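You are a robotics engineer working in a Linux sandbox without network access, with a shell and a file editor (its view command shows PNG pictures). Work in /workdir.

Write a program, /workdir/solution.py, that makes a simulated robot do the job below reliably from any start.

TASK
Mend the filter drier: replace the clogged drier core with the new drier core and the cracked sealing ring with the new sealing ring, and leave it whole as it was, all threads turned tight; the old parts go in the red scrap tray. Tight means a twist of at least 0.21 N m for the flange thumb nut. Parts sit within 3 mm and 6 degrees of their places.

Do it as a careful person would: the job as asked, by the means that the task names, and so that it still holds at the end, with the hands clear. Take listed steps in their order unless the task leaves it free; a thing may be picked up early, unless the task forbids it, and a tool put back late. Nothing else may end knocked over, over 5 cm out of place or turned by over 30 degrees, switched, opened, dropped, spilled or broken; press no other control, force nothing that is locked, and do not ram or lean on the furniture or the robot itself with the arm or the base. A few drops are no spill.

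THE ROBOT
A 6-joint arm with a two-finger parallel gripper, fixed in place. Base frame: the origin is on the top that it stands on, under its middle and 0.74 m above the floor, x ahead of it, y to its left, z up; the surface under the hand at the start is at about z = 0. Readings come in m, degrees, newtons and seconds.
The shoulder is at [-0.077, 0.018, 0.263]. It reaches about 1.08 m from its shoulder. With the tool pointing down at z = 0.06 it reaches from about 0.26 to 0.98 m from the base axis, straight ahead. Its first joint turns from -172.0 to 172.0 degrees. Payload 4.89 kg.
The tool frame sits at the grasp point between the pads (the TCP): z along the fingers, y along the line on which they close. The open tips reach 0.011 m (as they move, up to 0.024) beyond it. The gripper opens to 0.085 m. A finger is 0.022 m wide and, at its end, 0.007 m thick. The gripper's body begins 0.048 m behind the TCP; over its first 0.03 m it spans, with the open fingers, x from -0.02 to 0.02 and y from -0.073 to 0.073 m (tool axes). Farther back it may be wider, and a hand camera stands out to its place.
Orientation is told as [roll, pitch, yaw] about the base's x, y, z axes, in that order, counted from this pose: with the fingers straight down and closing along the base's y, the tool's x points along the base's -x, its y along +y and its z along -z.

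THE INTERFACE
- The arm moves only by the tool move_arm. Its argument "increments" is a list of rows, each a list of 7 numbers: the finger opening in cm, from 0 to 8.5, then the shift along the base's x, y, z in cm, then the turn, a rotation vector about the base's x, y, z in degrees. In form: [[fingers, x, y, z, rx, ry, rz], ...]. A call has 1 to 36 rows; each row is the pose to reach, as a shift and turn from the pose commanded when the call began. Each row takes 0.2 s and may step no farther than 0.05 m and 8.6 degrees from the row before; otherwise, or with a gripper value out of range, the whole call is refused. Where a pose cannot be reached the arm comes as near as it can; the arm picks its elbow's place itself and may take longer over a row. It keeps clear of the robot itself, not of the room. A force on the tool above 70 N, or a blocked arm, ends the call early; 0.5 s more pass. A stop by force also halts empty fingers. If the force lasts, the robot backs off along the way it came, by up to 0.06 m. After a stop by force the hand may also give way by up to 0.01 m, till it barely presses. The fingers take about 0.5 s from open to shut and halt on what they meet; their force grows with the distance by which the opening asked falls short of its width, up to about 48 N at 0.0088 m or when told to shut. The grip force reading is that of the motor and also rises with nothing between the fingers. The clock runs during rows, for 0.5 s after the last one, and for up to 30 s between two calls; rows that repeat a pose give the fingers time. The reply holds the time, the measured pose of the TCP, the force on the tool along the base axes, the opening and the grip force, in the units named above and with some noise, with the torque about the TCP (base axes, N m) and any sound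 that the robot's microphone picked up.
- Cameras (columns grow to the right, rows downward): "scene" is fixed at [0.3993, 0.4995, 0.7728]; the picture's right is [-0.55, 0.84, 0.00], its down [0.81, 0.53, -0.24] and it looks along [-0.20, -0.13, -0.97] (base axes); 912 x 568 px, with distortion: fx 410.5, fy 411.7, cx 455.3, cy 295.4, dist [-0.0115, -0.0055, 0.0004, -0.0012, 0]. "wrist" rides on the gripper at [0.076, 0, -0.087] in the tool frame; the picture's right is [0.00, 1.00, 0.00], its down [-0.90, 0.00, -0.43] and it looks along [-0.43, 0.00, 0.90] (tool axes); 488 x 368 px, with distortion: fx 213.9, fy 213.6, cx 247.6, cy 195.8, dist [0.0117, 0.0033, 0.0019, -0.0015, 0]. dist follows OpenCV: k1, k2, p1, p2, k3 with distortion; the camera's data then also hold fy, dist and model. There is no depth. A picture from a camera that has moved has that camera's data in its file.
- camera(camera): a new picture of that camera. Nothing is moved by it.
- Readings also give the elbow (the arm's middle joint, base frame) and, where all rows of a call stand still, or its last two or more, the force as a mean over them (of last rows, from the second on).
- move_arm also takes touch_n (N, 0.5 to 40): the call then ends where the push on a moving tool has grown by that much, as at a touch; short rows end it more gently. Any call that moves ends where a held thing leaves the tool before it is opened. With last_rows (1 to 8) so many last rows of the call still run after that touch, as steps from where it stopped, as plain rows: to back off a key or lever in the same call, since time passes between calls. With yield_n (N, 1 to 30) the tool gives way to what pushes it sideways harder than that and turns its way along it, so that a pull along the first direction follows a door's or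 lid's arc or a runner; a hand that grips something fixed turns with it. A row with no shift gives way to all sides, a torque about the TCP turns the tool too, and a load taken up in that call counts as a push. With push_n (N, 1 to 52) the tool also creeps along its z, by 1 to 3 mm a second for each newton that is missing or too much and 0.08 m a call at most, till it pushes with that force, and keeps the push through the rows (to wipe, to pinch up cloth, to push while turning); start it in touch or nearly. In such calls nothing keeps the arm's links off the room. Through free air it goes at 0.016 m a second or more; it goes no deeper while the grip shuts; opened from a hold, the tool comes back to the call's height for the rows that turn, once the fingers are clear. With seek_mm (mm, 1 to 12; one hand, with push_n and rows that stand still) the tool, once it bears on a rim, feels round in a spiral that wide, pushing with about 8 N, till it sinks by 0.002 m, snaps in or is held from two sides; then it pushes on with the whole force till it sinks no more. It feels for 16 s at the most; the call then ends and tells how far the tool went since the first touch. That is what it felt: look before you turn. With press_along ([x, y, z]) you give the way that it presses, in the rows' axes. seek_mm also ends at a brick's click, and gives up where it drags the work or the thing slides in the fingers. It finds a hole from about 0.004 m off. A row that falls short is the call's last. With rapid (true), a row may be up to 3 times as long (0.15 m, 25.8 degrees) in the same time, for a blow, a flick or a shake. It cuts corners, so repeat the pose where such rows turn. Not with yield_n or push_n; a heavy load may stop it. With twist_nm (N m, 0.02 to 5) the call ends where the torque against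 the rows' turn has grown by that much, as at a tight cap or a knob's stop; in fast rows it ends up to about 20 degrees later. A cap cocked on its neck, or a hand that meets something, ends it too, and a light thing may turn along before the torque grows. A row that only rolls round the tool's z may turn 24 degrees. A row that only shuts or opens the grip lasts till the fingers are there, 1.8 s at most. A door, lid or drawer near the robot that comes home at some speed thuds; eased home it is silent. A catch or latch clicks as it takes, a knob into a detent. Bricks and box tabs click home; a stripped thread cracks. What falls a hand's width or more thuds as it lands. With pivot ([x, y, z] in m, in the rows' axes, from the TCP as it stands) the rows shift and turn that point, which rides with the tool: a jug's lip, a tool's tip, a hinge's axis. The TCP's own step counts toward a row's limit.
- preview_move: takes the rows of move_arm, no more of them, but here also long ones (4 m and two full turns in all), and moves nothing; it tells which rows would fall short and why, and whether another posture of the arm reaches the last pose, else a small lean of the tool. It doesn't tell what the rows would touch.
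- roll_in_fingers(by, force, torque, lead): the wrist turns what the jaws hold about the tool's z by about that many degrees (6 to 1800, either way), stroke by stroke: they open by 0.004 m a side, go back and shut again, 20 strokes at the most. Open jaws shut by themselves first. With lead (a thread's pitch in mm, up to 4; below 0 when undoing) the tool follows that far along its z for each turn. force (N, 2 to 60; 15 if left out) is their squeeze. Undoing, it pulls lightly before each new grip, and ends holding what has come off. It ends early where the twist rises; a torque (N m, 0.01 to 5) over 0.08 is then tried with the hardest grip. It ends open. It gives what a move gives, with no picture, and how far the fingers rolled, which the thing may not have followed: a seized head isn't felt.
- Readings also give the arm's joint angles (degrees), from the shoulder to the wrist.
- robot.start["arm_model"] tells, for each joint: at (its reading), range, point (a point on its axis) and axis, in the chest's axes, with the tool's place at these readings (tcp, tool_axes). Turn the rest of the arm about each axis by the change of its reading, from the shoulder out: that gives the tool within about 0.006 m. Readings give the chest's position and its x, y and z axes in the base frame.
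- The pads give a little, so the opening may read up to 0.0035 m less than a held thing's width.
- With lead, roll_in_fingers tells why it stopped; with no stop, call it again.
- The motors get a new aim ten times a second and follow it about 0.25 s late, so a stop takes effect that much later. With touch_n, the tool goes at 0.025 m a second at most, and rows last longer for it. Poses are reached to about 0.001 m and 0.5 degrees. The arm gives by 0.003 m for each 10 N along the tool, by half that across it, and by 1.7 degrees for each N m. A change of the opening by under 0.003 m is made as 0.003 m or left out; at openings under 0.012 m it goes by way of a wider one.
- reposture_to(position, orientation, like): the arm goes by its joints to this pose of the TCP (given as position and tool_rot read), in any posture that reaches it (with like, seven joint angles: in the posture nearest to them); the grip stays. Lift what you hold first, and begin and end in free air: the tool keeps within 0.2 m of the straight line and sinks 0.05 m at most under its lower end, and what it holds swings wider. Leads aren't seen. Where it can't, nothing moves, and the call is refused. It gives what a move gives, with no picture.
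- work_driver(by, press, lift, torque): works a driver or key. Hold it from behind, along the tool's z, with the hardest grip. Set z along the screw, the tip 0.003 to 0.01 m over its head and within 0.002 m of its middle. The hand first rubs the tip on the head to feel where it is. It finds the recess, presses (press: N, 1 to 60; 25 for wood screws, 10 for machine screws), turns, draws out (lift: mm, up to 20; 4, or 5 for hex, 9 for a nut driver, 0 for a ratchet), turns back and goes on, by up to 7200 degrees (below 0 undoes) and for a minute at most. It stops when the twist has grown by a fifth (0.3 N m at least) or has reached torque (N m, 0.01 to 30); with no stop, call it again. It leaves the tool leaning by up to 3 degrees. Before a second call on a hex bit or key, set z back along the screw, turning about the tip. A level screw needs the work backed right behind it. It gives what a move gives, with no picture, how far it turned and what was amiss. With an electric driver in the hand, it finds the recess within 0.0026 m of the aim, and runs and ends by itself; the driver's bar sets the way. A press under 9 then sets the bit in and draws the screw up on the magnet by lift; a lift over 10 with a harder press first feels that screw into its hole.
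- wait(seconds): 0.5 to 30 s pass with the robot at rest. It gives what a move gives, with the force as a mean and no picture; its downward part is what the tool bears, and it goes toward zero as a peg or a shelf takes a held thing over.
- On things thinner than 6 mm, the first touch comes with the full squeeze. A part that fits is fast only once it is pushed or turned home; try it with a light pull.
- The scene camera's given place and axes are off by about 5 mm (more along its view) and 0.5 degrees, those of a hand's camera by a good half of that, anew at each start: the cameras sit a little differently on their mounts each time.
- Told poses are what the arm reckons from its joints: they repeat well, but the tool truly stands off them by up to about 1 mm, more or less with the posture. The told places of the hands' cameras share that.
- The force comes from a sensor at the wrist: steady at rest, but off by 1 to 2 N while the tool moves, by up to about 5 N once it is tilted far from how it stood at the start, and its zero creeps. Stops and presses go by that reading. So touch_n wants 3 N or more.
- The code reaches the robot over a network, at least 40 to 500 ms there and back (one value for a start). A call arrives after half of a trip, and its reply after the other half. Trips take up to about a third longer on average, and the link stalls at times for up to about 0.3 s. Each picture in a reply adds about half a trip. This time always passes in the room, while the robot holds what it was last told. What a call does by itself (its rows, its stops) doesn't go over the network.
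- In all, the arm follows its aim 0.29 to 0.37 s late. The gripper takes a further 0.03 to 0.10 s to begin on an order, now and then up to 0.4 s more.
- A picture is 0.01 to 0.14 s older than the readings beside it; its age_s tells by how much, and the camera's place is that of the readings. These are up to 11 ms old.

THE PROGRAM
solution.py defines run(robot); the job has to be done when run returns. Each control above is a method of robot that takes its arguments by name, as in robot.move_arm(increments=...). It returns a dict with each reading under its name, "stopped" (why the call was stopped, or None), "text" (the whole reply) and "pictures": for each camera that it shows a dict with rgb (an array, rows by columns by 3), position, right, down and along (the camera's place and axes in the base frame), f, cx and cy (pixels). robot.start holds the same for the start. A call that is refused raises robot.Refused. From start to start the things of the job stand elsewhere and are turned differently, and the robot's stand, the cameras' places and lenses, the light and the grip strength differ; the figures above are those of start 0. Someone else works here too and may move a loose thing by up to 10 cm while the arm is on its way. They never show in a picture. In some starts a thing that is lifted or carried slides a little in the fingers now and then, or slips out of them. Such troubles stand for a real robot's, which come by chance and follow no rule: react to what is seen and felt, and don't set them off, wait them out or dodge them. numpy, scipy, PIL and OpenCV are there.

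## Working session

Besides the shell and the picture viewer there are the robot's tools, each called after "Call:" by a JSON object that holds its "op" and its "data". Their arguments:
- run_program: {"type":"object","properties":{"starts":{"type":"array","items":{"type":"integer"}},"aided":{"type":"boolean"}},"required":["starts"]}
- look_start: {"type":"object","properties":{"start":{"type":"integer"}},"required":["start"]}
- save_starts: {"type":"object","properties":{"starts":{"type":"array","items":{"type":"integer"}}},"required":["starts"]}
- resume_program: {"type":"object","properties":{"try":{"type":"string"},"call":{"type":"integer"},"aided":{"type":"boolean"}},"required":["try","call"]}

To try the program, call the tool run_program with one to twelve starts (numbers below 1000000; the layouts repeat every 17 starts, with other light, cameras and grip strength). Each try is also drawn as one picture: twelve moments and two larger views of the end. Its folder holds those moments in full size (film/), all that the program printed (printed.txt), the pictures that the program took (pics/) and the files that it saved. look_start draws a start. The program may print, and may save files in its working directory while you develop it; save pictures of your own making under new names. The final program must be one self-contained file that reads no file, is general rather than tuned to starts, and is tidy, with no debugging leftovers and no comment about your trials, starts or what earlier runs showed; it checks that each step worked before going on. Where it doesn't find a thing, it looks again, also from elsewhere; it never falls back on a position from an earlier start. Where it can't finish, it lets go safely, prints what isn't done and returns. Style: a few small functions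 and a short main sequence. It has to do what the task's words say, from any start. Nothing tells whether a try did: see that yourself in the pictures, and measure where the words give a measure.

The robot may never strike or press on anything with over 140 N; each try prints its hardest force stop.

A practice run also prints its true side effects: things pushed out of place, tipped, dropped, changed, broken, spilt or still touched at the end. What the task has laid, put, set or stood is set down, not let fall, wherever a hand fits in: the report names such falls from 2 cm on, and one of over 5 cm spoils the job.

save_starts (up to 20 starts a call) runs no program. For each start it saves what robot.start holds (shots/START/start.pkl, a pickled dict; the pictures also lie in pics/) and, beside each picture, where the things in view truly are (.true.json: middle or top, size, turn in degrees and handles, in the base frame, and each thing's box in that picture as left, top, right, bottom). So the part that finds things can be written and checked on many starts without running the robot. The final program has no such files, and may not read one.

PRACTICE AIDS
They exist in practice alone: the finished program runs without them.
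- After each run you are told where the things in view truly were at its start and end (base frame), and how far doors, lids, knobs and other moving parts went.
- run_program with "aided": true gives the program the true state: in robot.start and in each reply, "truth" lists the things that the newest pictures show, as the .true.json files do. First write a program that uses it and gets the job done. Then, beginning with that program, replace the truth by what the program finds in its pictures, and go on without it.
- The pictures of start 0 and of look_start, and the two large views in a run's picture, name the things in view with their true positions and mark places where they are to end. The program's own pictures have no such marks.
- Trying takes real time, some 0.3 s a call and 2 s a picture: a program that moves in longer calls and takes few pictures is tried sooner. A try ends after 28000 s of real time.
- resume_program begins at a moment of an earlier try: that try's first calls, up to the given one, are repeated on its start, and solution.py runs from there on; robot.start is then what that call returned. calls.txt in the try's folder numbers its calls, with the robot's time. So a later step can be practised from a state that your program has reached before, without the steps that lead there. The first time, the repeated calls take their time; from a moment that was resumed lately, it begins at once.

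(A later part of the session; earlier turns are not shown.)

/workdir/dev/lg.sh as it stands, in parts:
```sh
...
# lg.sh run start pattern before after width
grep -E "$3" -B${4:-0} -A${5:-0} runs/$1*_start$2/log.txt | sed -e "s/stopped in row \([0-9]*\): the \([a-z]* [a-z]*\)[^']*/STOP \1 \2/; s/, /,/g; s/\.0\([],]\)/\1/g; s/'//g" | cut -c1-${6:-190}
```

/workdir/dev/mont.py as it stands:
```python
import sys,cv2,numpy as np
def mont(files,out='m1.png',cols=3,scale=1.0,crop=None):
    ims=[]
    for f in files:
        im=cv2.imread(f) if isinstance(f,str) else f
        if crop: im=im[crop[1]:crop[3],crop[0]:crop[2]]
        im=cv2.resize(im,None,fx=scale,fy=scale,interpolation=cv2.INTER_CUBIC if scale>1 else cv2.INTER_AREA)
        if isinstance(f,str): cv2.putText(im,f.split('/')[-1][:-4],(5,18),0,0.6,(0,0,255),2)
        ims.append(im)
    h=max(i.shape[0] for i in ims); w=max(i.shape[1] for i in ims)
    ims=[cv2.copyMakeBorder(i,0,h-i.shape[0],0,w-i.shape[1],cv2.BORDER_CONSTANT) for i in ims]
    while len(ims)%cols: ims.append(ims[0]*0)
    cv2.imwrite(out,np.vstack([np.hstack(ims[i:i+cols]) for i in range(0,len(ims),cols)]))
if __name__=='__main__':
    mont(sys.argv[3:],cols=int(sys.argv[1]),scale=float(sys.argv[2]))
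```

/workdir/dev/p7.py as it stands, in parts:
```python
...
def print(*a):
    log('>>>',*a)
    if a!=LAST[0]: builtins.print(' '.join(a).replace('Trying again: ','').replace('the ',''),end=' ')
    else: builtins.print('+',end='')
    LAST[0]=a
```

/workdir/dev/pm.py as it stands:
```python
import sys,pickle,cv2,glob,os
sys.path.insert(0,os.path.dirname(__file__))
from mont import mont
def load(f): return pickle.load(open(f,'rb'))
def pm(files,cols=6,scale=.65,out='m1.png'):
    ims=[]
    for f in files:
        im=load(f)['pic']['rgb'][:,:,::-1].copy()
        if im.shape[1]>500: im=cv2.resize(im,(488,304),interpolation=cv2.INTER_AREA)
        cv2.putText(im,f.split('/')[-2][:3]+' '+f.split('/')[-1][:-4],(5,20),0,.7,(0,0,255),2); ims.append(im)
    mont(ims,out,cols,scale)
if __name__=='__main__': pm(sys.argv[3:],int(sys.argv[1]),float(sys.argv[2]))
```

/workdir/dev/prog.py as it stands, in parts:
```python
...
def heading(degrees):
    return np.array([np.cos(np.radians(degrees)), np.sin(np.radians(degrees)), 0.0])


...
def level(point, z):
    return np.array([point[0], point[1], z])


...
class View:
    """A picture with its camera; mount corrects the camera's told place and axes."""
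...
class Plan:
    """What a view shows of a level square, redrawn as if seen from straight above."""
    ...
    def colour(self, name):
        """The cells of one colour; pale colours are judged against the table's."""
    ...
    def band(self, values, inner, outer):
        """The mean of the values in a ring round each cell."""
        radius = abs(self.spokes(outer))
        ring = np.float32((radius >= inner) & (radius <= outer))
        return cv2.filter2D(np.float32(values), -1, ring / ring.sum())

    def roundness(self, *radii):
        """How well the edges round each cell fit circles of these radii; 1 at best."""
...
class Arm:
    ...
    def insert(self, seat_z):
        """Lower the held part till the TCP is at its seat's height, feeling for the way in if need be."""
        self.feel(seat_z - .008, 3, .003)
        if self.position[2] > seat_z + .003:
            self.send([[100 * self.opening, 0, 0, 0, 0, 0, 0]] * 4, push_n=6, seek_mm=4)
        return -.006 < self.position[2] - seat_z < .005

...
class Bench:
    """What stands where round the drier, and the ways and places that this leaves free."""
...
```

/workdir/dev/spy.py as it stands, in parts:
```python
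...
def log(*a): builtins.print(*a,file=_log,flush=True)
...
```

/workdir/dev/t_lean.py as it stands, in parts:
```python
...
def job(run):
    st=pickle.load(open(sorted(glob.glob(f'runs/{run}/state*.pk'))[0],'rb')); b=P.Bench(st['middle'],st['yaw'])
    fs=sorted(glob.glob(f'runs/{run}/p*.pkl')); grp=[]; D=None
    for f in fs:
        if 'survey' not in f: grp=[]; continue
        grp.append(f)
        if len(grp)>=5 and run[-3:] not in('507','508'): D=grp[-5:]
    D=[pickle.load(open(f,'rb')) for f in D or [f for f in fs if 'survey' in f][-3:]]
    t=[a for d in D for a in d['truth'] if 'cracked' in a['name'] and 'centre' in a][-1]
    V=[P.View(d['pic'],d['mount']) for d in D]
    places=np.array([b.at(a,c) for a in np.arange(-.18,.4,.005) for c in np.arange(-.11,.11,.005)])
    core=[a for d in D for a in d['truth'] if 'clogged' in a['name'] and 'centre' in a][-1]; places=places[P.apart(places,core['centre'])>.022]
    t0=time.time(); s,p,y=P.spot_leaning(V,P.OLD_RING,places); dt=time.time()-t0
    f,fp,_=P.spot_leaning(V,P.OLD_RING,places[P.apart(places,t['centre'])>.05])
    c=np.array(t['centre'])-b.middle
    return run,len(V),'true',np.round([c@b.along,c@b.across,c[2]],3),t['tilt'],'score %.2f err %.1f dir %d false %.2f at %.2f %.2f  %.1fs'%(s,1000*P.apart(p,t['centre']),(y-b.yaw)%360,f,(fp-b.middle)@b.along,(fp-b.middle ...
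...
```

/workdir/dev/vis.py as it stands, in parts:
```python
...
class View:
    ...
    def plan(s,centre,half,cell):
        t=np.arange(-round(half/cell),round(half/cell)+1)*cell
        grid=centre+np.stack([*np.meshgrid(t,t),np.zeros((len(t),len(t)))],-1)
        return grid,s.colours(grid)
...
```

Call:
{"op": "run_program", "data": {"starts": [500,501,502,505,507,508], "aided": true}}

```text
start 500: the program ran to its end; ended at 872 s after 329 calls; force stops 0; side effects: none; picture: runs/049_start500/film.png
truly, at the start (base frame, m): new drier core middle [0.535, 0.032, 0.038], turned 52.0 degrees; new sealing ring middle [0.345, -0.185, 0.004], turned -106.0 degrees; drier shell middle [0.615, -0.219, 0.103], turned -45.0 degrees; flange thumb nut middle [0.576, -0.18, 0.058], turned -45.0 degrees; flange thumb nut middle [0.655, -0.259, 0.058], turned -45.0 degrees; cracked sealing ring middle [0.615, -0.219, 0.04], turned -45.0 degrees; scrap top [0.799, -0.403, 0.004], turned -45.0 degrees
truly, at the end (base frame, m): 
TEST out. TEST block. TEST pipe. cracked ring has moved. TEST block. cracked ring slipped. cracked ring has moved. new ring slipped. TEST block. Done: drier is mended and old parts are in tray.

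start 501: the program ran to its end; ended at 1254 s after 561 calls; force stops 0; side effects: none; picture: runs/049_start501/film.png
truly, at the start (base frame, m): new drier core middle [0.299, 0.362, 0.038], turned 174.0 degrees; new sealing ring middle [0.071, 0.396, 0.004], turned -91.0 degrees; drier shell middle [0.22, 0.54, 0.103], turned 90.0 degrees; flange thumb nut middle [0.22, 0.484, 0.058], turned 90.0 degrees; flange thumb nut middle [0.22, 0.596, 0.058], turned 90.0 degrees; scrap top [0.22, 0.8, 0.004], turned 90.0 degrees; drier leaflet middle [-0.14, 0.542, 0.243], turned 92.0 degrees
truly, at the end (base frame, m): 
TEST out. TEST pipe. cracked ring was not gripped. +++cracked ring had to be put right. TEST pipe. cracked ring has moved. TEST in. tray's wall is too close to cracked ring. +++TEST in. new ring had to be put right. TEST block. Not done: scrap cracked ring.

start 502: the program ran to its end; ended at 1800 s after 760 calls; force stops 0; side effects: fd scrap was pushed out of place; picture: runs/049_start502/film.png
truly, at the start (base frame, m): new drier core middle [0.3, -0.419, 0.038], turned 22.0 degrees; new sealing ring middle [0.306, -0.302, 0.004], turned -102.0 degrees; drier shell middle [0.28, -0.59, 0.103], turned -90.0 degrees; flange thumb nut middle [0.28, -0.534, 0.058], turned -90.0 degrees; flange thumb nut middle [0.28, -0.646, 0.058], turned -90.0 degrees; scrap top [0.28, -0.85, 0.004], turned -90.0 degrees; drier leaflet middle [0.644, -0.59, 0.243], turned -90.0 degrees
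truly, at the end (base frame, m): new drier core middle [0.3, -0.419, 0.038], turned 22.0 degrees; drier shell middle [0.12, -0.58, 0.059], turned -90.0 degrees; flange thumb nut middle [0.22, -0.459, 0.008], turned 169.0 degrees; flange thumb nut middle [0.211, -0.685, 0.008], turned 81.0 degrees; clogged drier core middle [0.236, -0.834, 0.05], turned -124.0 degrees; scrap top [0.238, -0.787, 0.017], turned -141.0 degrees; red scrap tray middle [0.237, -0.788, 0.028], turned -141.0 degrees
TEST out. cracked ring had to be put right. TEST block. TEST out. cracked ring was not gripped. +++cracked ring had to be put right. cracked ring is not to be seen. ++++new ring has moved. TEST pipe. new ring was not gripped. +new ring slipped. new ring is not to be seen. ++++++++Stopped: no try to fit new ring worked. Not done: scrap cracked ring, fit new ring.

start 505: the program ran to its end; ended at 2141 s after 999 calls; force stops 0; side effects: none; picture: runs/049_start505/film.png
truly, at the start (base frame, m): new drier core middle [0.012, 0.477, 0.038], turned -160.0 degrees; new sealing ring middle [0.291, 0.524, 0.004], turned 2.0 degrees; drier shell middle [0.17, 0.54, 0.103], turned 90.0 degrees; flange thumb nut middle [0.17, 0.484, 0.058], turned 90.0 degrees; flange thumb nut middle [0.17, 0.596, 0.058], turned 90.0 degrees; scrap top [0.17, 0.8, 0.004], turned 90.0 degrees
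truly, at the end (base frame, m): new drier core middle [0.012, 0.477, 0.038], turned -160.0 degrees; new sealing ring middle [0.141, 0.721, 0.039], turned -39.0 degrees; drier shell middle [0.37, 0.671, 0.059], turned 90.0 degrees; flange thumb nut middle [0.23, 0.411, 0.008], turned -50.0 degrees; clogged drier core middle [0.171, 0.837, 0.042], turned 90.0 degrees; cracked sealing ring middle [0.137, 0.736, 0.023], turned -30.0 degrees; scrap top [0.17, 0.8, 0.004], turned 90.0 degrees; red scrap tray middle [0.17, 0.8, 0.015], turned 90.0 degrees
TEST pipe. hand did not get to [0.342 0.641 0.083]. TEST in. tray's wall is too close to cracked ring. ++++++++++TEST out. TEST in. tray's wall is too close to new ring. +++++++++++Stopped: no try to fit new ring worked. Not done: scrap cracked ring, fit new ring.

start 507: the program ran to its end; ended at 1666 s after 756 calls; force stops 0; side effects: none; picture: runs/049_start507/film.png
truly, at the start (base frame, m): new drier core middle [0.266, 0.396, 0.038], turned 37.0 degrees; new sealing ring middle [0.169, 0.33, 0.004], turned -84.0 degrees; drier shell middle [0.17, 0.49, 0.103], turned 90.0 degrees; flange thumb nut middle [0.17, 0.434, 0.058], turned 90.0 degrees; flange thumb nut middle [0.17, 0.546, 0.058], turned 90.0 degrees; scrap top [0.17, 0.75, 0.004], turned 90.0 degrees; drier leaflet middle [-0.181, 0.488, 0.243], turned 90.0 degrees
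truly, at the end (base frame, m): new drier core middle [0.275, 0.392, 0.038], turned 38.0 degrees; new sealing ring middle [0.17, 0.49, 0.04], turned -75.0 degrees; drier shell middle [0.349, 0.531, 0.059], turned 90.0 degrees; flange thumb nut middle [0.06, 0.43, 0.008], turned -119.0 degrees; flange thumb nut middle [0.109, 0.62, 0.008], turned -63.0 degrees; clogged drier core middle [0.168, 0.789, 0.042], turned 90.0 degrees; cracked sealing ring middle [0.24, 0.415, 0.029], turned -174.0 degrees; scrap top [0.17, 0.75, 0.004], turned 90.0 degrees; red scrap tray middle [0.17, 0.75, 0.015], turned 90.0 degrees
TEST pipe. TEST block. cracked ring is not to be seen. cracked ring was not gripped. ++++++++++TEST in. TEST out. new ring had to be put right. Not done: scrap cracked ring.

start 508: the program ran to its end; ended at 1454 s after 646 calls; force stops 1, the hardest at 70 N; side effects: fd seal old was dropped, not set down; picture: runs/049_start508/film.png
truly, at the start (base frame, m): new drier core middle [0.354, 0.277, 0.038], turned 43.0 degrees; new sealing ring middle [0.269, 0.319, 0.004], turned 20.0 degrees; drier shell middle [0.502, 0.332, 0.103], turned 45.0 degrees; flange thumb nut middle [0.462, 0.293, 0.058], turned 45.0 degrees; flange thumb nut middle [0.542, 0.372, 0.058], turned 45.0 degrees; scrap top [0.686, 0.516, 0.004], turned 45.0 degrees
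truly, at the end (base frame, m): new drier core middle [0.354, 0.277, 0.038], turned 43.0 degrees; new sealing ring middle [0.502, 0.332, 0.04], turned 162.0 degrees; drier shell middle [0.63, 0.206, 0.059], turned 45.0 degrees; flange thumb nut middle [0.453, 0.197, 0.008], turned -95.0 degrees; flange thumb nut middle [0.625, 0.396, 0.008], turned -54.0 degrees; clogged drier core middle [0.712, 0.544, 0.042], turned 45.0 degrees; cracked sealing ring middle [0.564, 0.477, 0.004], turned -71.0 degrees; scrap top [0.686, 0.516, 0.004], turned 45.0 degrees; drier leaflet middle [0.245, 0.59, 0.243], turned 45.0 degrees; red scrap tray middle [0.686, 0.516, 0.015], turned 45.0 degrees
cracked ring slipped. cracked ring was not gripped. hand did not get to [0.554 0.395 0.048]. cracked ring was not gripped. ++hand did not get to [0.555 0.396 0.048]. hand did not get to [0.555 0.398 0.048]. cracked ring was not gripped. cracked ring does not come off. cracked ring was not gripped. +cracked ring slipped. TEST pipe. +new ring was not gripped. +new ring slipped. new ring is not in its seat. Not done: scrap cracked ring.
```

```bash
cd /workdir && cat > dev/lf.py <<'E'
"""lf.py RUN START REGEX [lo hi]: log lines in the drier's frame"""
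import sys,glob,pickle,numpy as np,re
sys.path.insert(0,'dev')
import prog as P
run=f'runs/{sys.argv[1]}_start{sys.argv[2]}'; lo,hi=map(int,sys.argv[4:6] or (0,9999))
s=pickle.load(open(sorted(glob.glob(f'{run}/state*.pk'))[0],'rb')); b=P.Bench(s['middle'],s['yaw'])
f=lambda q:','.join('%d'%round(x) for x in 1000*np.array([(q-b.middle)@b.along,(q-b.middle)@b.across,q[2]]))
n=0; prev=None
for l in open(run+'/log.txt').read().split('\n'):
    m=re.match(r'(\d+) (\S+) t\d+ (\[.*?\]) (\S+) F (\[.*?\]) Tz \S+ (w\S+ f\S+)',l)
    if m: n=int(m[1])
    if not(lo<=n<=hi and re.search(sys.argv[3],l)): continue
    if not m: print(l.replace('Trying again: the ','')[:70]); continue
    p=np.array(eval(m[3]))/1000; y=float(m[4]); T=[]
    for name,o,t in re.findall(r"\('(\w+)', (\[.*?\]), (\d+)\)",l):
        o=np.array(eval(o))/1000; T.append(f"{name}({f(p+o[0]*P.heading(y)+o[1]*P.heading(y+90)+o[2]*P.UP)} t{min(int(t),180-int(t))})")
    print(n,'/'.join(x[:8] for x in m[2].split('/')[-3:]),f(p),'y%d'%round((y-b.yaw+180)%360-180),'F'+m[5].replace(' ',''),m[6],*T,'STOP'*('stopped' in l))
E
python3 dev/lf.py 049 502 "(lift_fallen|ring.*)/grip/fingers|lift_fallen/draw" 130 700; grep -o "tray \[.*\] [0-9]*" runs/049_start502/log.txt | tr -d ' ' | uniq | tr '\n' ';' | sed 's/tray//g; s/\.0\.\]/]/g' | cut -c1-500; echo;  python3 dev/lf.py 049 508 "lift_fallen/grip|lift_fallen/draw" 130 700; python3 dev/lf.py 049 501 "lift_fallen/grip/fi" 130 700; tail -2 runs/049_start500/log.txt | cut -c1-150
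```

```text
164 lift_fal/grip/fingers 131,-20,28 y-50 F[0,1,3] w29.3 f24 ring(130,-20,18 t31) 
165 lift_fal/draw_off/feel 132,-21,57 y-50 F[0,0,0] w29.3 f24 ring(131,-20,47 t31) 
185 pick_up/grip/fingers 102,101,28 y0 F[0,0,1] w9.5 f31 ring(102,124,4 t0) 
203 pick_up/grip/fingers -58,-95,28 y0 F[0,1,1] w10.0 f16 ring(-59,-118,7 t7) 
264 lift_fal/grip/fingers 168,0,28 y-130 F[0,0,1] w24.0 f0 ring(169,7,28 t90) 
304 lift_fal/grip/fingers 162,13,28 y-100 F[0,0,2] w24.0 f0 ring(158,10,28 t80) 
373 lift_fal/grip/fingers 147,2,29 y170 F[0,1,4] w29.3 f22 ring(157,0,29 t90) 
374 lift_fal/draw_off/feel 147,2,56 y170 F[0,0,0] w29.3 f22 ring(157,0,56 t89) 
496 pick_up/grip/fingers -303,62,28 y0 F[0,0,1] w10.0 f29 ring(-304,86,4 t0) 
539 lift_fal/grip/fingers 184,53,28 y-140 F[0,0,2] w24.0 f0 ring(186,63,28 t90) 
576 lift_fal/grip/fingers 174,71,27 y130 F[0,0,0] w24.0 f0 ring(172,48,28 t88) 
616 lift_fal/grip/fingers 180,47,28 y11 F[-2,-2,2] w27.2 f13 ring(170,39,28 t90) 
617 lift_fal/draw_off/feel 178,48,56 y10 F[0,0,0] w23.5 f0 ring(149,39,29 t89) 
[279.-853]90;[280.-853]90;[279.-853]90;[280.-846]90;[279.-847]90;[280.-846]90;[279.-850]90;[255.-845]70;[256.-836]70;[254.-841]70;[255.-838]70;[255.-839]70;[255.-838]70;[255.-839]70;[251.-834]70;[249.-838]65;[237.-793]35;

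163 lift_fal/grip/feel 68,-8,27 y-25 F[0,0,0] w85.0 f0 ring(64,-6,40 t0) 
164 lift_fal/grip/fingers 68,-11,28 y-26 F[6,-3,1] w61.6 f39 ring(64,-7,40 t0) 
216 lift_fal/grip/feel 63,-14,27 y145 F[-1,0,0] w85.0 f0 ring(64,-9,40 t0) 
217 lift_fal/grip/fingers 65,-14,28 y146 F[0,3,2] w64.4 f35 ring(64,-10,40 t0) 
249 lift_fal/grip/feel 64,-16,27 y145 F[0,0,0] w84.6 f0 ring(63,-9,40 t0) 
250 lift_fal/grip/fingers 66,-14,28 y146 F[-1,5,2] w63.6 f39 ring(63,-9,40 t0) 
282 lift_fal/grip/feel 64,-16,27 y145 F[0,0,0] w85.0 f0 ring(63,-9,40 t0) 
283 lift_fal/grip/fingers 66,-14,28 y146 F[-1,6,1] w64.0 f37 ring(63,-9,40 t0) 
357 lift_fal/grip/feel 68,-18,27 y145 F[0,0,0] w85.0 f0 ring(67,-8,42 t20) 
358 lift_fal/grip/fingers 71,-14,30 y146 F[-2,10,3] w63.6 f39 ring(67,-9,42 t20) 
390 lift_fal/grip/feel 74,-12,27 y-25 F[0,0,0] w85.0 f0 ring(67,-9,42 t20) 
391 lift_fal/grip/fingers 74,-14,28 y-25 F[2,-2,1] w56.9 f39 ring(65,-11,43 t21) 
392 lift_fal/draw_off/feel 74,-14,42 y-25 F[0,-3,10] w57.3 f38 ring(66,-11,57 t21) STOP
393 draw_off/release/fingers 74,-14,42 y-25 F[0,0,0] w82.7 f0 ring(64,-1,40 t0) 
426 lift_fal/grip/feel 64,-13,47 y115 F[0,1,1] w85.0 f0 ring(64,-1,40 t0) STOP
459 lift_fal/grip/feel 70,-2,27 y175 F[0,0,-1] w85.0 f0 ring(63,0,40 t0) 
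460 lift_fal/grip/fingers 70,-1,27 y175 F[-2,3,1] w68.6 f39 ring(63,0,40 t0) 
492 lift_fal/grip/feel 95,8,27 y-5 F[0,0,0] w85.0 f0 ring(63,-1,41 t0) 
493 lift_fal/grip/fingers 95,1,29 y-5 F[7,-11,2] w26.9 f9 ring(60,4,40 t0) 
494 lift_fal/draw_off/feel 94,0,29 y-5 F[1,-2,0] w25.0 f1 STOP
260 lift_fal/grip/fingers 121,68,32 y110 F[1,-1,7] w30.4 f29 nut(123,64,10 t12) ring(128,58,4 t0) 
502 lift_fal/grip/fingers 200,-15,33 y-10 F[2,1,3] w29.2 f23 ring(207,-16,23 t35) ring(208,13,8 t0) 
329 let_go/fingers t872 [636.5, -197.7, 329.9] -135 F [-1, 0, -1] Tz 0.02 w60.1 f0  
>>> Done: the drier is mended and the old parts are in the tray.
```

```bash
cd /workdir && grep -n -E "stopped" runs/049_start508/log.txt | grep -v "as much as was asked\|left the tool" | cut -c1-330; n=$(grep -E "stopped" runs/049_start508/log.txt | grep -v "as much as was asked\|left the tool" | head -1 | cut -d' ' -f1); python3 dev/lf.py 049 508 "^[0-9]+ [a-z]|>>>" $((n-6)) $((n+2)); python3 - <<'E'
import sys,glob,pickle,numpy as np,re
sys.path.insert(0,'dev')
import prog as P
from pm import pm
fs=[f for f in sorted(glob.glob('runs/049_start508/p???_*.pkl')) if 128<int(f.split('/')[-1][1:4])<163]
for f in fs:
    d=pickle.load(open(f,'rb')); t=[a for a in d['truth'] if 'cracked' in a['name'] and 'centre' in a]
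    if not t: continue
    v=P.View(d['pic'],d['mount']); part=P.OLD_RING; plan=P.Plan(v,P.level(t[0]['centre'],.044),.04,.001)
    r=plan.roundness(part.radius,part.bore); c=plan.band(plan.colour('black'),.022,.0265); k=(r*c).argmax()
    print(f[-16:],'%.2f %.2f'%(r.flat[k],c.flat[k]),end='; ')
print(re.findall(r"\('cracked[^)]*\)",open('runs/049_start508/log.txt').read())[:6])
pm(fs[:2]+fs[-2:],4,.75,'/tmp/m.png')
E
```

```text
634:586 fit_ring/pick_up/toss/travel/rise/move t1338 [655.2, 360.4, 32.3] 45 F [0, 0, 3] Tz 0.0 w5.9 f0 [('ring', [0, 23, -28], 180)] ['stopped in row 2: the force on the tool passed its limit at 70 N (the readings are from af']
581 pick_up/travel/move 128,-89,84 y0 F[0,0,0] w19.9 f0 
582 pick_up/travel/move 128,-89,48 y0 F[0,0,0] w19.9 f0 ring(128,-65,4 t0) 
584 pick_up/grip/feel 128,-89,30 y0 F[0,0,0] w19.9 f0 ring(128,-64,4 t0) STOP
585 pick_up/grip/fingers 128,-89,30 y0 F[0,0,1] w9.4 f26 ring(129,-66,4 t0) 
586 travel/rise/move 128,-89,32 y0 F[0,0,3] w5.9 f0 ring(128,-66,4 t0) STOP
>>> new ring slipped.
587 let_go/release/fingers 128,-89,32 y0 F[-1,0,3] w5.9 f0 ring(128,-66,4 t0) 
588 let_go/rise/move 128,-89,199 y0 F[0,1,0] w5.9 f0 
/p136_survey.pkl 0.35 1.00; /p139_survey.pkl 0.41 1.00; /p141_survey.pkl 0.38 1.00; _look_closer.pkl 0.29 1.00; _look_closer.pkl 0.28 1.00; _look_closer.pkl 0.32 1.00; _look_closer.pkl 0.29 1.00; 155_lay_flat.pkl 0.33 1.00; 157_lay_flat.pkl 0.33 1.00; 159_lay_flat.pkl 0.26 1.00; ["('cracked ring', [573, 382, 0], '')", "('cracked ring', [563, 389, 0], '')", "('cracked ring', [564, 390, 0], '')", "('cracked ring', [571, 381, 0], '')", "('cracked ring', [571, 381, 0], '')", "('cracked ring', [571, 381, 0], '')"]
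```

View /tmp/m.png

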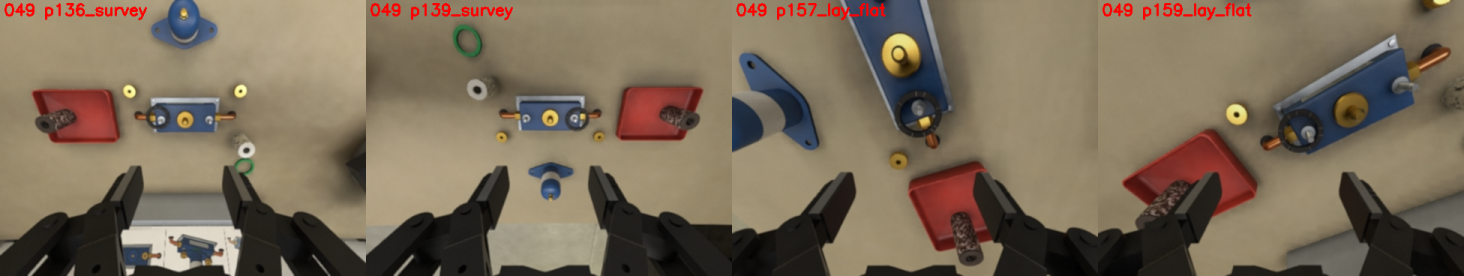

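```bash
cd /workdir && wc -l src/*.py && cat src/a_head.py src/b_see.py
```

```text
   96 src/a_head.py
  244 src/b_see.py
  335 src/c_arm.py
  526 src/d_job.py
 1201 total
"""Mend the filter drier: fit the new core and sealing ring, and scrap the old ones."""
from collections import Counter, namedtuple
from dataclasses import dataclass
from functools import partial
from itertools import combinations, product

import cv2
import numpy as np
from scipy import ndimage
from scipy.optimize import least_squares
from scipy.signal import fftconvolve
from scipy.spatial.transform import Rotation

UP = np.array([0.0, 0.0, 1.0])
BASE_AXIS = np.array([.06, 0.0, 0.0])             # where the arm's first joint stands

# Sizes in m. seat: height of the part's foot on the drier. grip: height of the TCP over the foot.
# side: from the TCP to the part's axis. opening and squeeze: the finger openings asked round the
# part and on it. width: what a good hold reads.
Part = namedtuple("Part", "name colour radius bore height seat grip side opening squeeze width")
NUT = Part("thumb nut", "brass", .014, .0037, .016, .054, .027, 0, .040, 0, (.024, .033))
SHELL = Part("shell", "blue", .032, 0, .118, .044, .081, 0, .070, 0, (.048, .055))
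NEW_CORE = Part("new core", "white", .0185, .0073, .075, .046, .056, 0, .060, 0, (.034, .043))
OLD_CORE = NEW_CORE._replace(name="clogged core", colour="black")
NEW_RING = Part("new ring", "green", .0275, .021, .008, .036, .028, .0235, .020, .006, (.0075, .015))
OLD_RING = NEW_RING._replace(name="cracked ring", colour="black")
SQUASHED_RING = OLD_RING._replace(radius=.036, grip=.027, side=0, opening=.065, squeeze=.024, width=(.025, .06))
ALL_PARTS = Counter([NUT, NUT, SHELL, NEW_CORE, OLD_CORE, NEW_RING, OLD_RING])
NUT_HUB = .0085                                    # radius of the hub under a nut's wheel

# Each part as it looks lying on its side: boxes (from, to, half width) along its axis, from its foot.
OUTLINES = {NUT: [(0, .005, NUT_HUB), (.005, .016, .014)], SHELL: [(-.002, .009, .066), (0, .108, .0255)],
            NEW_CORE: [(0, .075, .0185)], OLD_CORE: [(0, .075, .0185)]}
SIDE_COLOURS = {NUT: ["brass"], SHELL: ["blue", "white"], NEW_CORE: ["white"], OLD_CORE: ["speckled"]}
LYING_MATCH = 1.3                                  # the least fit of an outline that counts, out of 2
LEANING_MATCH = .45                                # the least fit of a leaning ring, out of 1
PAD = .016                                         # from the TCP to where the pads hold a lying part
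SLIDE = .015                                       # how far a carried part may slide down in the fingers

STUD_SPAN, STUD_TOP = .056, .066                   # from the drier's middle to each stud, and their height
BLOCK_TOP = .036
TRAY_SIZE, TRAY_FLOOR, TRAY_RIM = (.17, .13), .004, .03
FLANGE_EYE = .012, .0045                           # radii of the flange's round ends and of their holes
THREAD_TURNS = 6
NUT_GRIP, STROKE_OPENING = .081, .036              # the TCP's height and the fingers' opening at a seated nut
HIGH, LOW = .42, .2                                # heights of the TCP that clear the leaflet, and the drier
TRIES = 16
TIGHT = .36                                        # N m, with a margin over what is asked


@dataclass(eq=False)
class Thing:
    """A part where it is: the place of its foot (if it lies, of its grip) and its direction."""
    part: Part
    place: np.ndarray
    yaw: float
    lies: bool = False


class Trouble(Exception):
    """A step cannot be finished."""


class Retry(Trouble):
    """A step went wrong in a way that another try may mend."""


class Slip(Retry):
    """The part in the fingers has shifted or is gone."""


def heading(degrees):
    return np.array([np.cos(np.radians(degrees)), np.sin(np.radians(degrees)), 0.0])


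def bearing(vector):
    return np.degrees(np.arctan2(vector[1], vector[0]))


def level(point, z):
    return np.array([point[0], point[1], z])


def apart(a, b):
    return np.linalg.norm(np.subtract(a, b)[..., :2], axis=-1)


def leaning(yaw, pitch):
    """The direction from the fingers to the wrist."""
    return np.sin(np.radians(pitch)) * heading(yaw) + np.cos(np.radians(pitch)) * UP


def nearest_turn(angle, to, period=360):
    return to + (angle - to + period / 2) % period - period / 2


# ---------------------------------------------------------------- seeing

class View:
    """A picture with its camera; mount corrects the camera's told place and axes."""

    def __init__(self, picture, mount=np.zeros(6)):
        axes = np.array([picture["right"], picture["down"], picture["along"]])
        self.picture = picture
        self.rgb = np.float32(picture["rgb"])
        self.eye = picture["position"] + mount[:3] @ axes
        self.axes = Rotation.from_rotvec(mount[3:]).as_matrix() @ axes
        r, g, b = sample = self.rgb[::4, ::4].reshape(-1, 3).T
        tan = (g > 70) & (r > g) & (r < 1.4 * g) & (b < .88 * g) & (b > .6 * g)
        self.table = np.median(sample[:, tan] if tan.any() else sample, 1)

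    def pixels(self, points):
        lens = self.picture
        x, y, depth = np.moveaxis((points - self.eye) @ self.axes.T, -1, 0)
        x, y = np.clip(np.array([x, y]) / np.maximum(depth, 1e-4), -2, 2)
        k1, k2, p1, p2, k3 = lens["dist"]
        r = x * x + y * y
        column = lens["f"] * (x * k + 2 * p1 * x * y + p2 * (r + 2 * x * x)) + lens["cx"]
        row = lens["fy"] * (y * k + 2 * p2 * x * y + p1 * (r + 2 * y * y)) + lens["cy"]
        return np.stack([column, row], -1)

    def shows(self, points, margin=0):
        pixels = self.pixels(points)
        return ((pixels > margin) & (pixels + margin < self.rgb.shape[1::-1])).all(-1)


class Plan:
    """What a view shows of a level square, redrawn as if seen from straight above."""

    def __init__(self, view, middle, half, cell):
        steps = np.arange(-round(half / cell), round(half / cell) + 1) * cell
        self.cell = cell
        self.points = middle + np.stack([*np.meshgrid(steps, steps), np.zeros((len(steps),) * 2)], -1)
        self.offset = np.hypot(steps, steps[:, None])
        self.shown = view.shows(self.points)
        pixels = np.float32(view.pixels(self.points))
        self.rgb = cv2.remap(view.rgb, pixels, None, cv2.INTER_LINEAR, borderMode=cv2.BORDER_REPLICATE)
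        self.table, self.eye = view.table, view.eye

    def colour(self, name):
        """The cells of one colour; pale colours are judged against the table's."""
        r, g, b = np.moveaxis(self.rgb + 10, -1, 0)
        redder, light, bluer = np.moveaxis(np.log((self.rgb + 10) / (self.table + 10)), -1, 0)
        redder, bluer = redder - light, bluer - light
        window = int(.01 / self.cell) | 1
        contrast = ndimage.minimum_filter(ndimage.morphological_gradient(light, window), window)
        return self.shown & {
            "red": (r > 1.6 * g) & (b > .7 * g),
            "green": (g > 1.25 * r) & (g > 1.15 * b),
            "blue": (bluer - redder > .44) & (bluer > .2) & (light > -1.3),
            "table": (abs(redder) < .1) & (abs(bluer) < .1) & (light > -.7),
            "black": (light < -.55) & (abs(redder) < .3),
            "white": (bluer > .03) & (bluer < .35) & (redder > -.25) & (light > -.2),
            "brass": ((bluer < -.15) | (light > .35) | (g > 250)) & (abs(redder) < .3),
            "speckled": (contrast > .28) & (abs(redder) < .35) & (abs(bluer) < .25),
        }[name]

    def behind(self, values, points):
        """The values of the cells that lie in line with these points as the camera sees them."""
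        corner, rays = self.points[0, 0] - self.eye, points - self.eye
        x, y, _ = np.moveaxis(rays * corner[2] / rays[..., 2:] - corner, -1, 0) / self.cell
        return ndimage.map_coordinates(values, [y, x], order=0)

    def spokes(self, radius):
        steps = np.arange(-int(radius / self.cell) - 4, int(radius / self.cell) + 5) * self.cell
        return steps + 1j * steps[:, None]

    def band(self, values, inner, outer):
        """The mean of the values in a ring round each cell."""
        radius = abs(self.spokes(outer))
        ring = np.float32((radius >= inner) & (radius <= outer))
        return cv2.filter2D(np.float32(values), -1, ring / ring.sum())

    def roundness(self, *radii):
        """How well the edges round each cell fit circles of these radii; 1 at best."""
        smooth = cv2.GaussianBlur(self.rgb, (0, 0), 1)
        slope = (cv2.Sobel(smooth, -1, 1, 0) + 1j * cv2.Sobel(smooth, -1, 0, 1)) / (8000 * self.cell)
        strongest = ndimage.maximum_filter((abs(slope) ** 2).sum(-1), int(.004 / self.cell) | 1)
        spokes = self.spokes(max(radii))
        rings = [np.exp(-((abs(spokes) - radius) / (1.2 * self.cell)) ** 2) for radius in radii]
        kernel = np.average([ring / ring.sum() for ring in rings], 0, np.sqrt(radii))
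        edges = (slope ** 2).sum(-1) / (strongest + 36)
        return fftconvolve(edges, kernel * np.exp(-2j * np.angle(spokes)), "same").real

    def outline(self, boxes, inside, round_it, step):
        """The best fit of a shape made of boxes to what should be in it and round it: score, place and direction."""
        spokes, best = self.spokes(1.2 * np.abs(boxes).max() + .01), (-1, None, 0)
        for yaw in range(0, 360, step):
            local = spokes * np.exp(-1j * np.radians(yaw))
            gap = np.min([np.maximum.reduce([start - local.real, local.real - end, abs(local.imag) - half])
                          for start, end, half in boxes], 0)
            score = sum(cv2.filter2D(np.float32(values), -1, area / area.sum(), borderType=cv2.BORDER_CONSTANT)
                        for values, area in ((inside, gap < 0), (round_it, (gap > 0) & (gap < .008))))
            if score.max() > best[0]:
                top = self.points.reshape(-1, 3)[score.argmax()]
                near = (score > score.max() - .005) & (np.linalg.norm(self.points - top, axis=-1) < .02)
                best = score.max(), level(self.points[near].mean(0), 0), yaw
        return best

    def peaks(self, score, least, spacing=.02):
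        """The places where the score peaks, the best first."""
        tops = (score == ndimage.maximum_filter(score, int(spacing / self.cell) * 2 + 1)) & (score > least)
        return self.points[tops][np.argsort(-score[tops])]

    def blobs(self, mask, least, most, gap=.01):
        """The points of each patch whose area lies in this range; narrow gaps are bridged."""
        joined = ndimage.binary_dilation(mask, iterations=max(1, int(gap / 2 / self.cell)))
        labels = ndimage.label(joined)[0] * mask
        areas = np.bincount(labels.ravel()) * self.cell ** 2
        return [self.points[labels == i] for i in range(1, len(areas)) if least < areas[i] < most]


def circle(view, guess, radii, reach):
    """The exact middle of level circles near the guess, and how well they fit."""
    plan = Plan(view, guess, reach + max(radii) + .003, .0004)
    score = np.where(plan.offset < reach, plan.roundness(*radii), -1)
    i, j = np.unravel_index(score.argmax(), score.shape)
    top = np.s_[i - 2:i + 3, j - 2:j + 3]
    weights = np.maximum(score[top] - .85 * score[i, j], 1e-9)
    return np.average(plan.points[top].reshape(-1, 3), 0, weights.ravel()), score[i, j]


def long_axis(points):
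    offsets = (points - points.mean(0)) @ [1, 1j, 0]
    return np.degrees(np.angle((offsets ** 2).sum())) / 2


def spot_driers(view):
    """Rough places of blue things of the drier's size on the table; those beside the red tray come first."""
    plan = Plan(view, .06 * UP, 1.0, .003)
    surround = plan.band(plan.colour("table"), .1, .15) / (plan.band(plan.shown, .1, .15) + .01)
    tray = np.minimum(plan.band(plan.colour("red"), .21, .3) / .04, 1)
    fill = np.minimum(plan.band(plan.colour("blue"), 0, .06), .6)
    return plan.peaks(fill * surround * (1 + 3 * tray) * (abs(plan.offset - .62) < .28), .2, .15)


def spot_flange(view, guess):
    """The middle and direction of the pair of nuts on the flange, or None."""
    plan = Plan(view, level(guess, STUD_TOP), .15, .001)
    for a, b in combinations(plan.peaks(plan.roundness(NUT.radius), .3)[:6], 2):
        if abs(apart(a, b) - 2 * STUD_SPAN) < .006:
            return level((a + b) / 2, 0), bearing(b - a)
    return None


def calibrate(pictures, middle, yaw):
    """Fit the drier's middle and direction and the hand camera's mount to views of the two nuts."""
    def nut_top(x, side):
        return level(x, STUD_TOP) + side * STUD_SPAN * heading(x[2])

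    def misfit(x):
        errors = [(View(picture, x[3:]).pixels(nut_top(x, side)) - pixel) / .3 for picture, side, pixel in seen]
        return np.concatenate(errors + [x[3:6] / .003, x[6:] / .005])

    x = np.r_[middle[:2], yaw, np.zeros(6)]
    for reach in (.016, .003):
        seen = []
        for picture in pictures:
            view = View(picture, x[3:])
            for side in (-1, 1):
                top, score = circle(view, nut_top(x, side), (NUT.radius, NUT.bore), reach)
                if score > .2:
                    seen.append((picture, side, view.pixels(top)))
        x = least_squares(misfit, x, x_scale=[.001, .001, 1] + [.002] * 6, loss="soft_l1", f_scale=2).x
    if len(seen) < 1.5 * len(pictures) or np.median(abs(misfit(x))) > 2:
        return None
    return level(x, 0), x[2], x[3:]


def spot_tray(view, guess, reach):
    """The middle and direction of the red tray, which may be partly hidden, or None."""
    plan = Plan(view, level(guess, .7 * TRAY_RIM), reach + .11, .003)
    box = -TRAY_SIZE[0] / 2, TRAY_SIZE[0] / 2, TRAY_SIZE[1] / 2
    score, *pose = plan.outline([box], 1.0 * plan.colour("red") - plan.colour("table"), 0 * plan.shown, 5)
    return pose if score > .25 else None


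def spot_lying(view, part, guess, reach, allowed):
    """The best match for a part on its side: score, where to grip it, and the direction from its foot to its top."""
    plan = Plan(view, level(guess, part.radius), reach + part.height, .001 if part is NUT else .002)
    inside = np.any([plan.colour(name) for name in SIDE_COLOURS[part]], 0)
    boxes = np.array(OUTLINES[part]) - (part.grip - PAD) * np.array([1, 1, 0])
    return plan.outline(boxes, inside & allowed(plan.points), (plan.colour("table") | plan.colour("red")) & ~inside, 10)


def spot_leaning(views, part, places):
    """The best match in all views for a ring that leans on something: score, place and the way down its slope."""
    middle, radius, best = places.mean(0), (part.radius + part.bore) / 2, (-1, None, 0)
    plans = [Plan(view, level(middle, .02), apart(places, middle).max() + .08, .001) for view in views]
    masks = [plan.colour(part.colour) for plan in plans]
    witnesses = np.maximum(sum(view.shows(places, 10) for view in views), 2)
    for tilt, yaw in product((20, 35, 50, 65), range(0, 360, 20)):
        hoop = Rotation.from_euler("yz", [tilt, yaw], True).apply([radius * heading(a) for a in range(0, 360, 24)])
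        points = places[:, None, None] + (.005 + hoop[:, 2].max()) * UP + [hoop, 1.6 * hoop]
        score = sum(plan.behind(mask, points).mean(2) @ [1, -1] for plan, mask in zip(plans, masks)) / witnesses
        if score.max() > best[0]:
            best = score.max(), places[score.argmax()], yaw
    return best


def spot_parts(view, part, guess, reach, foot=0.0):
    """The places of upright nuts, cores or rings of one kind near the guess, the clearest first."""
    plan = Plan(view, level(guess, foot + part.height), reach + part.radius, .001)
    face = part.bore + .001, part.radius - .001
    score = plan.roundness(part.radius, part.bore) * plan.band(plan.colour(part.colour), *face)
    if part in (NUT, NEW_CORE):
        light = np.log(plan.rgb[..., 1] + 10)
        score *= np.clip((plan.band(light, *face) - plan.band(light, 0, .8 * part.bore)) / .3, 0, 1)
    tops = plan.peaks(score * (plan.offset < reach), .22)
    return [level(circle(view, top, (part.radius, part.bore), .002)[0], foot) for top in tops]


def right_way_up(view, place):
    """Seen at a slant, an upturned nut shows the edge of its hub and the wider mouth of its bore."""
    hub, mouth, bore = (circle(view, place + NUT.height * UP, [radius], .003)[1]
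                        for radius in (NUT_HUB, NUT.bore + .001, NUT.bore))
    return hub + .3 * (mouth - bore) < .13


def spot_shell(view, guess, reach, allowed):
    """The rough places of shells that stand, wholly in view, on the allowed part of the table."""
    plan = Plan(view, level(guess, SHELL.height / 2), reach + .08, .002)
    middles = [blob.mean(0) for blob in plan.blobs(plan.colour("blue") & allowed(plan.points), .002, .02, .04)]
    return [level(middle, 0) for middle in middles if view.shows(middle, 45)]


def shell_poses(view, guess):
    """The shell's exact place and direction, from the two eyes of its flange as seen from above."""
    plan = Plan(view, level(guess, .006), .08, .001)
    blob = max(plan.blobs(plan.colour("blue") & (plan.offset < .08), .002, 1), key=len, default=None)
    if blob is None:
        return []
    arm = STUD_SPAN * heading(long_axis(blob))
    (a, fit_a), (b, fit_b) = (circle(view, blob.mean(0) + side * arm, FLANGE_EYE, .012) for side in (-1, 1))
    if min(fit_a, fit_b) < .2 or abs(apart(a, b) - 2 * STUD_SPAN) > .003:
        return []
    return [(level((a + b) / 2, 0), bearing(b - a))]
```

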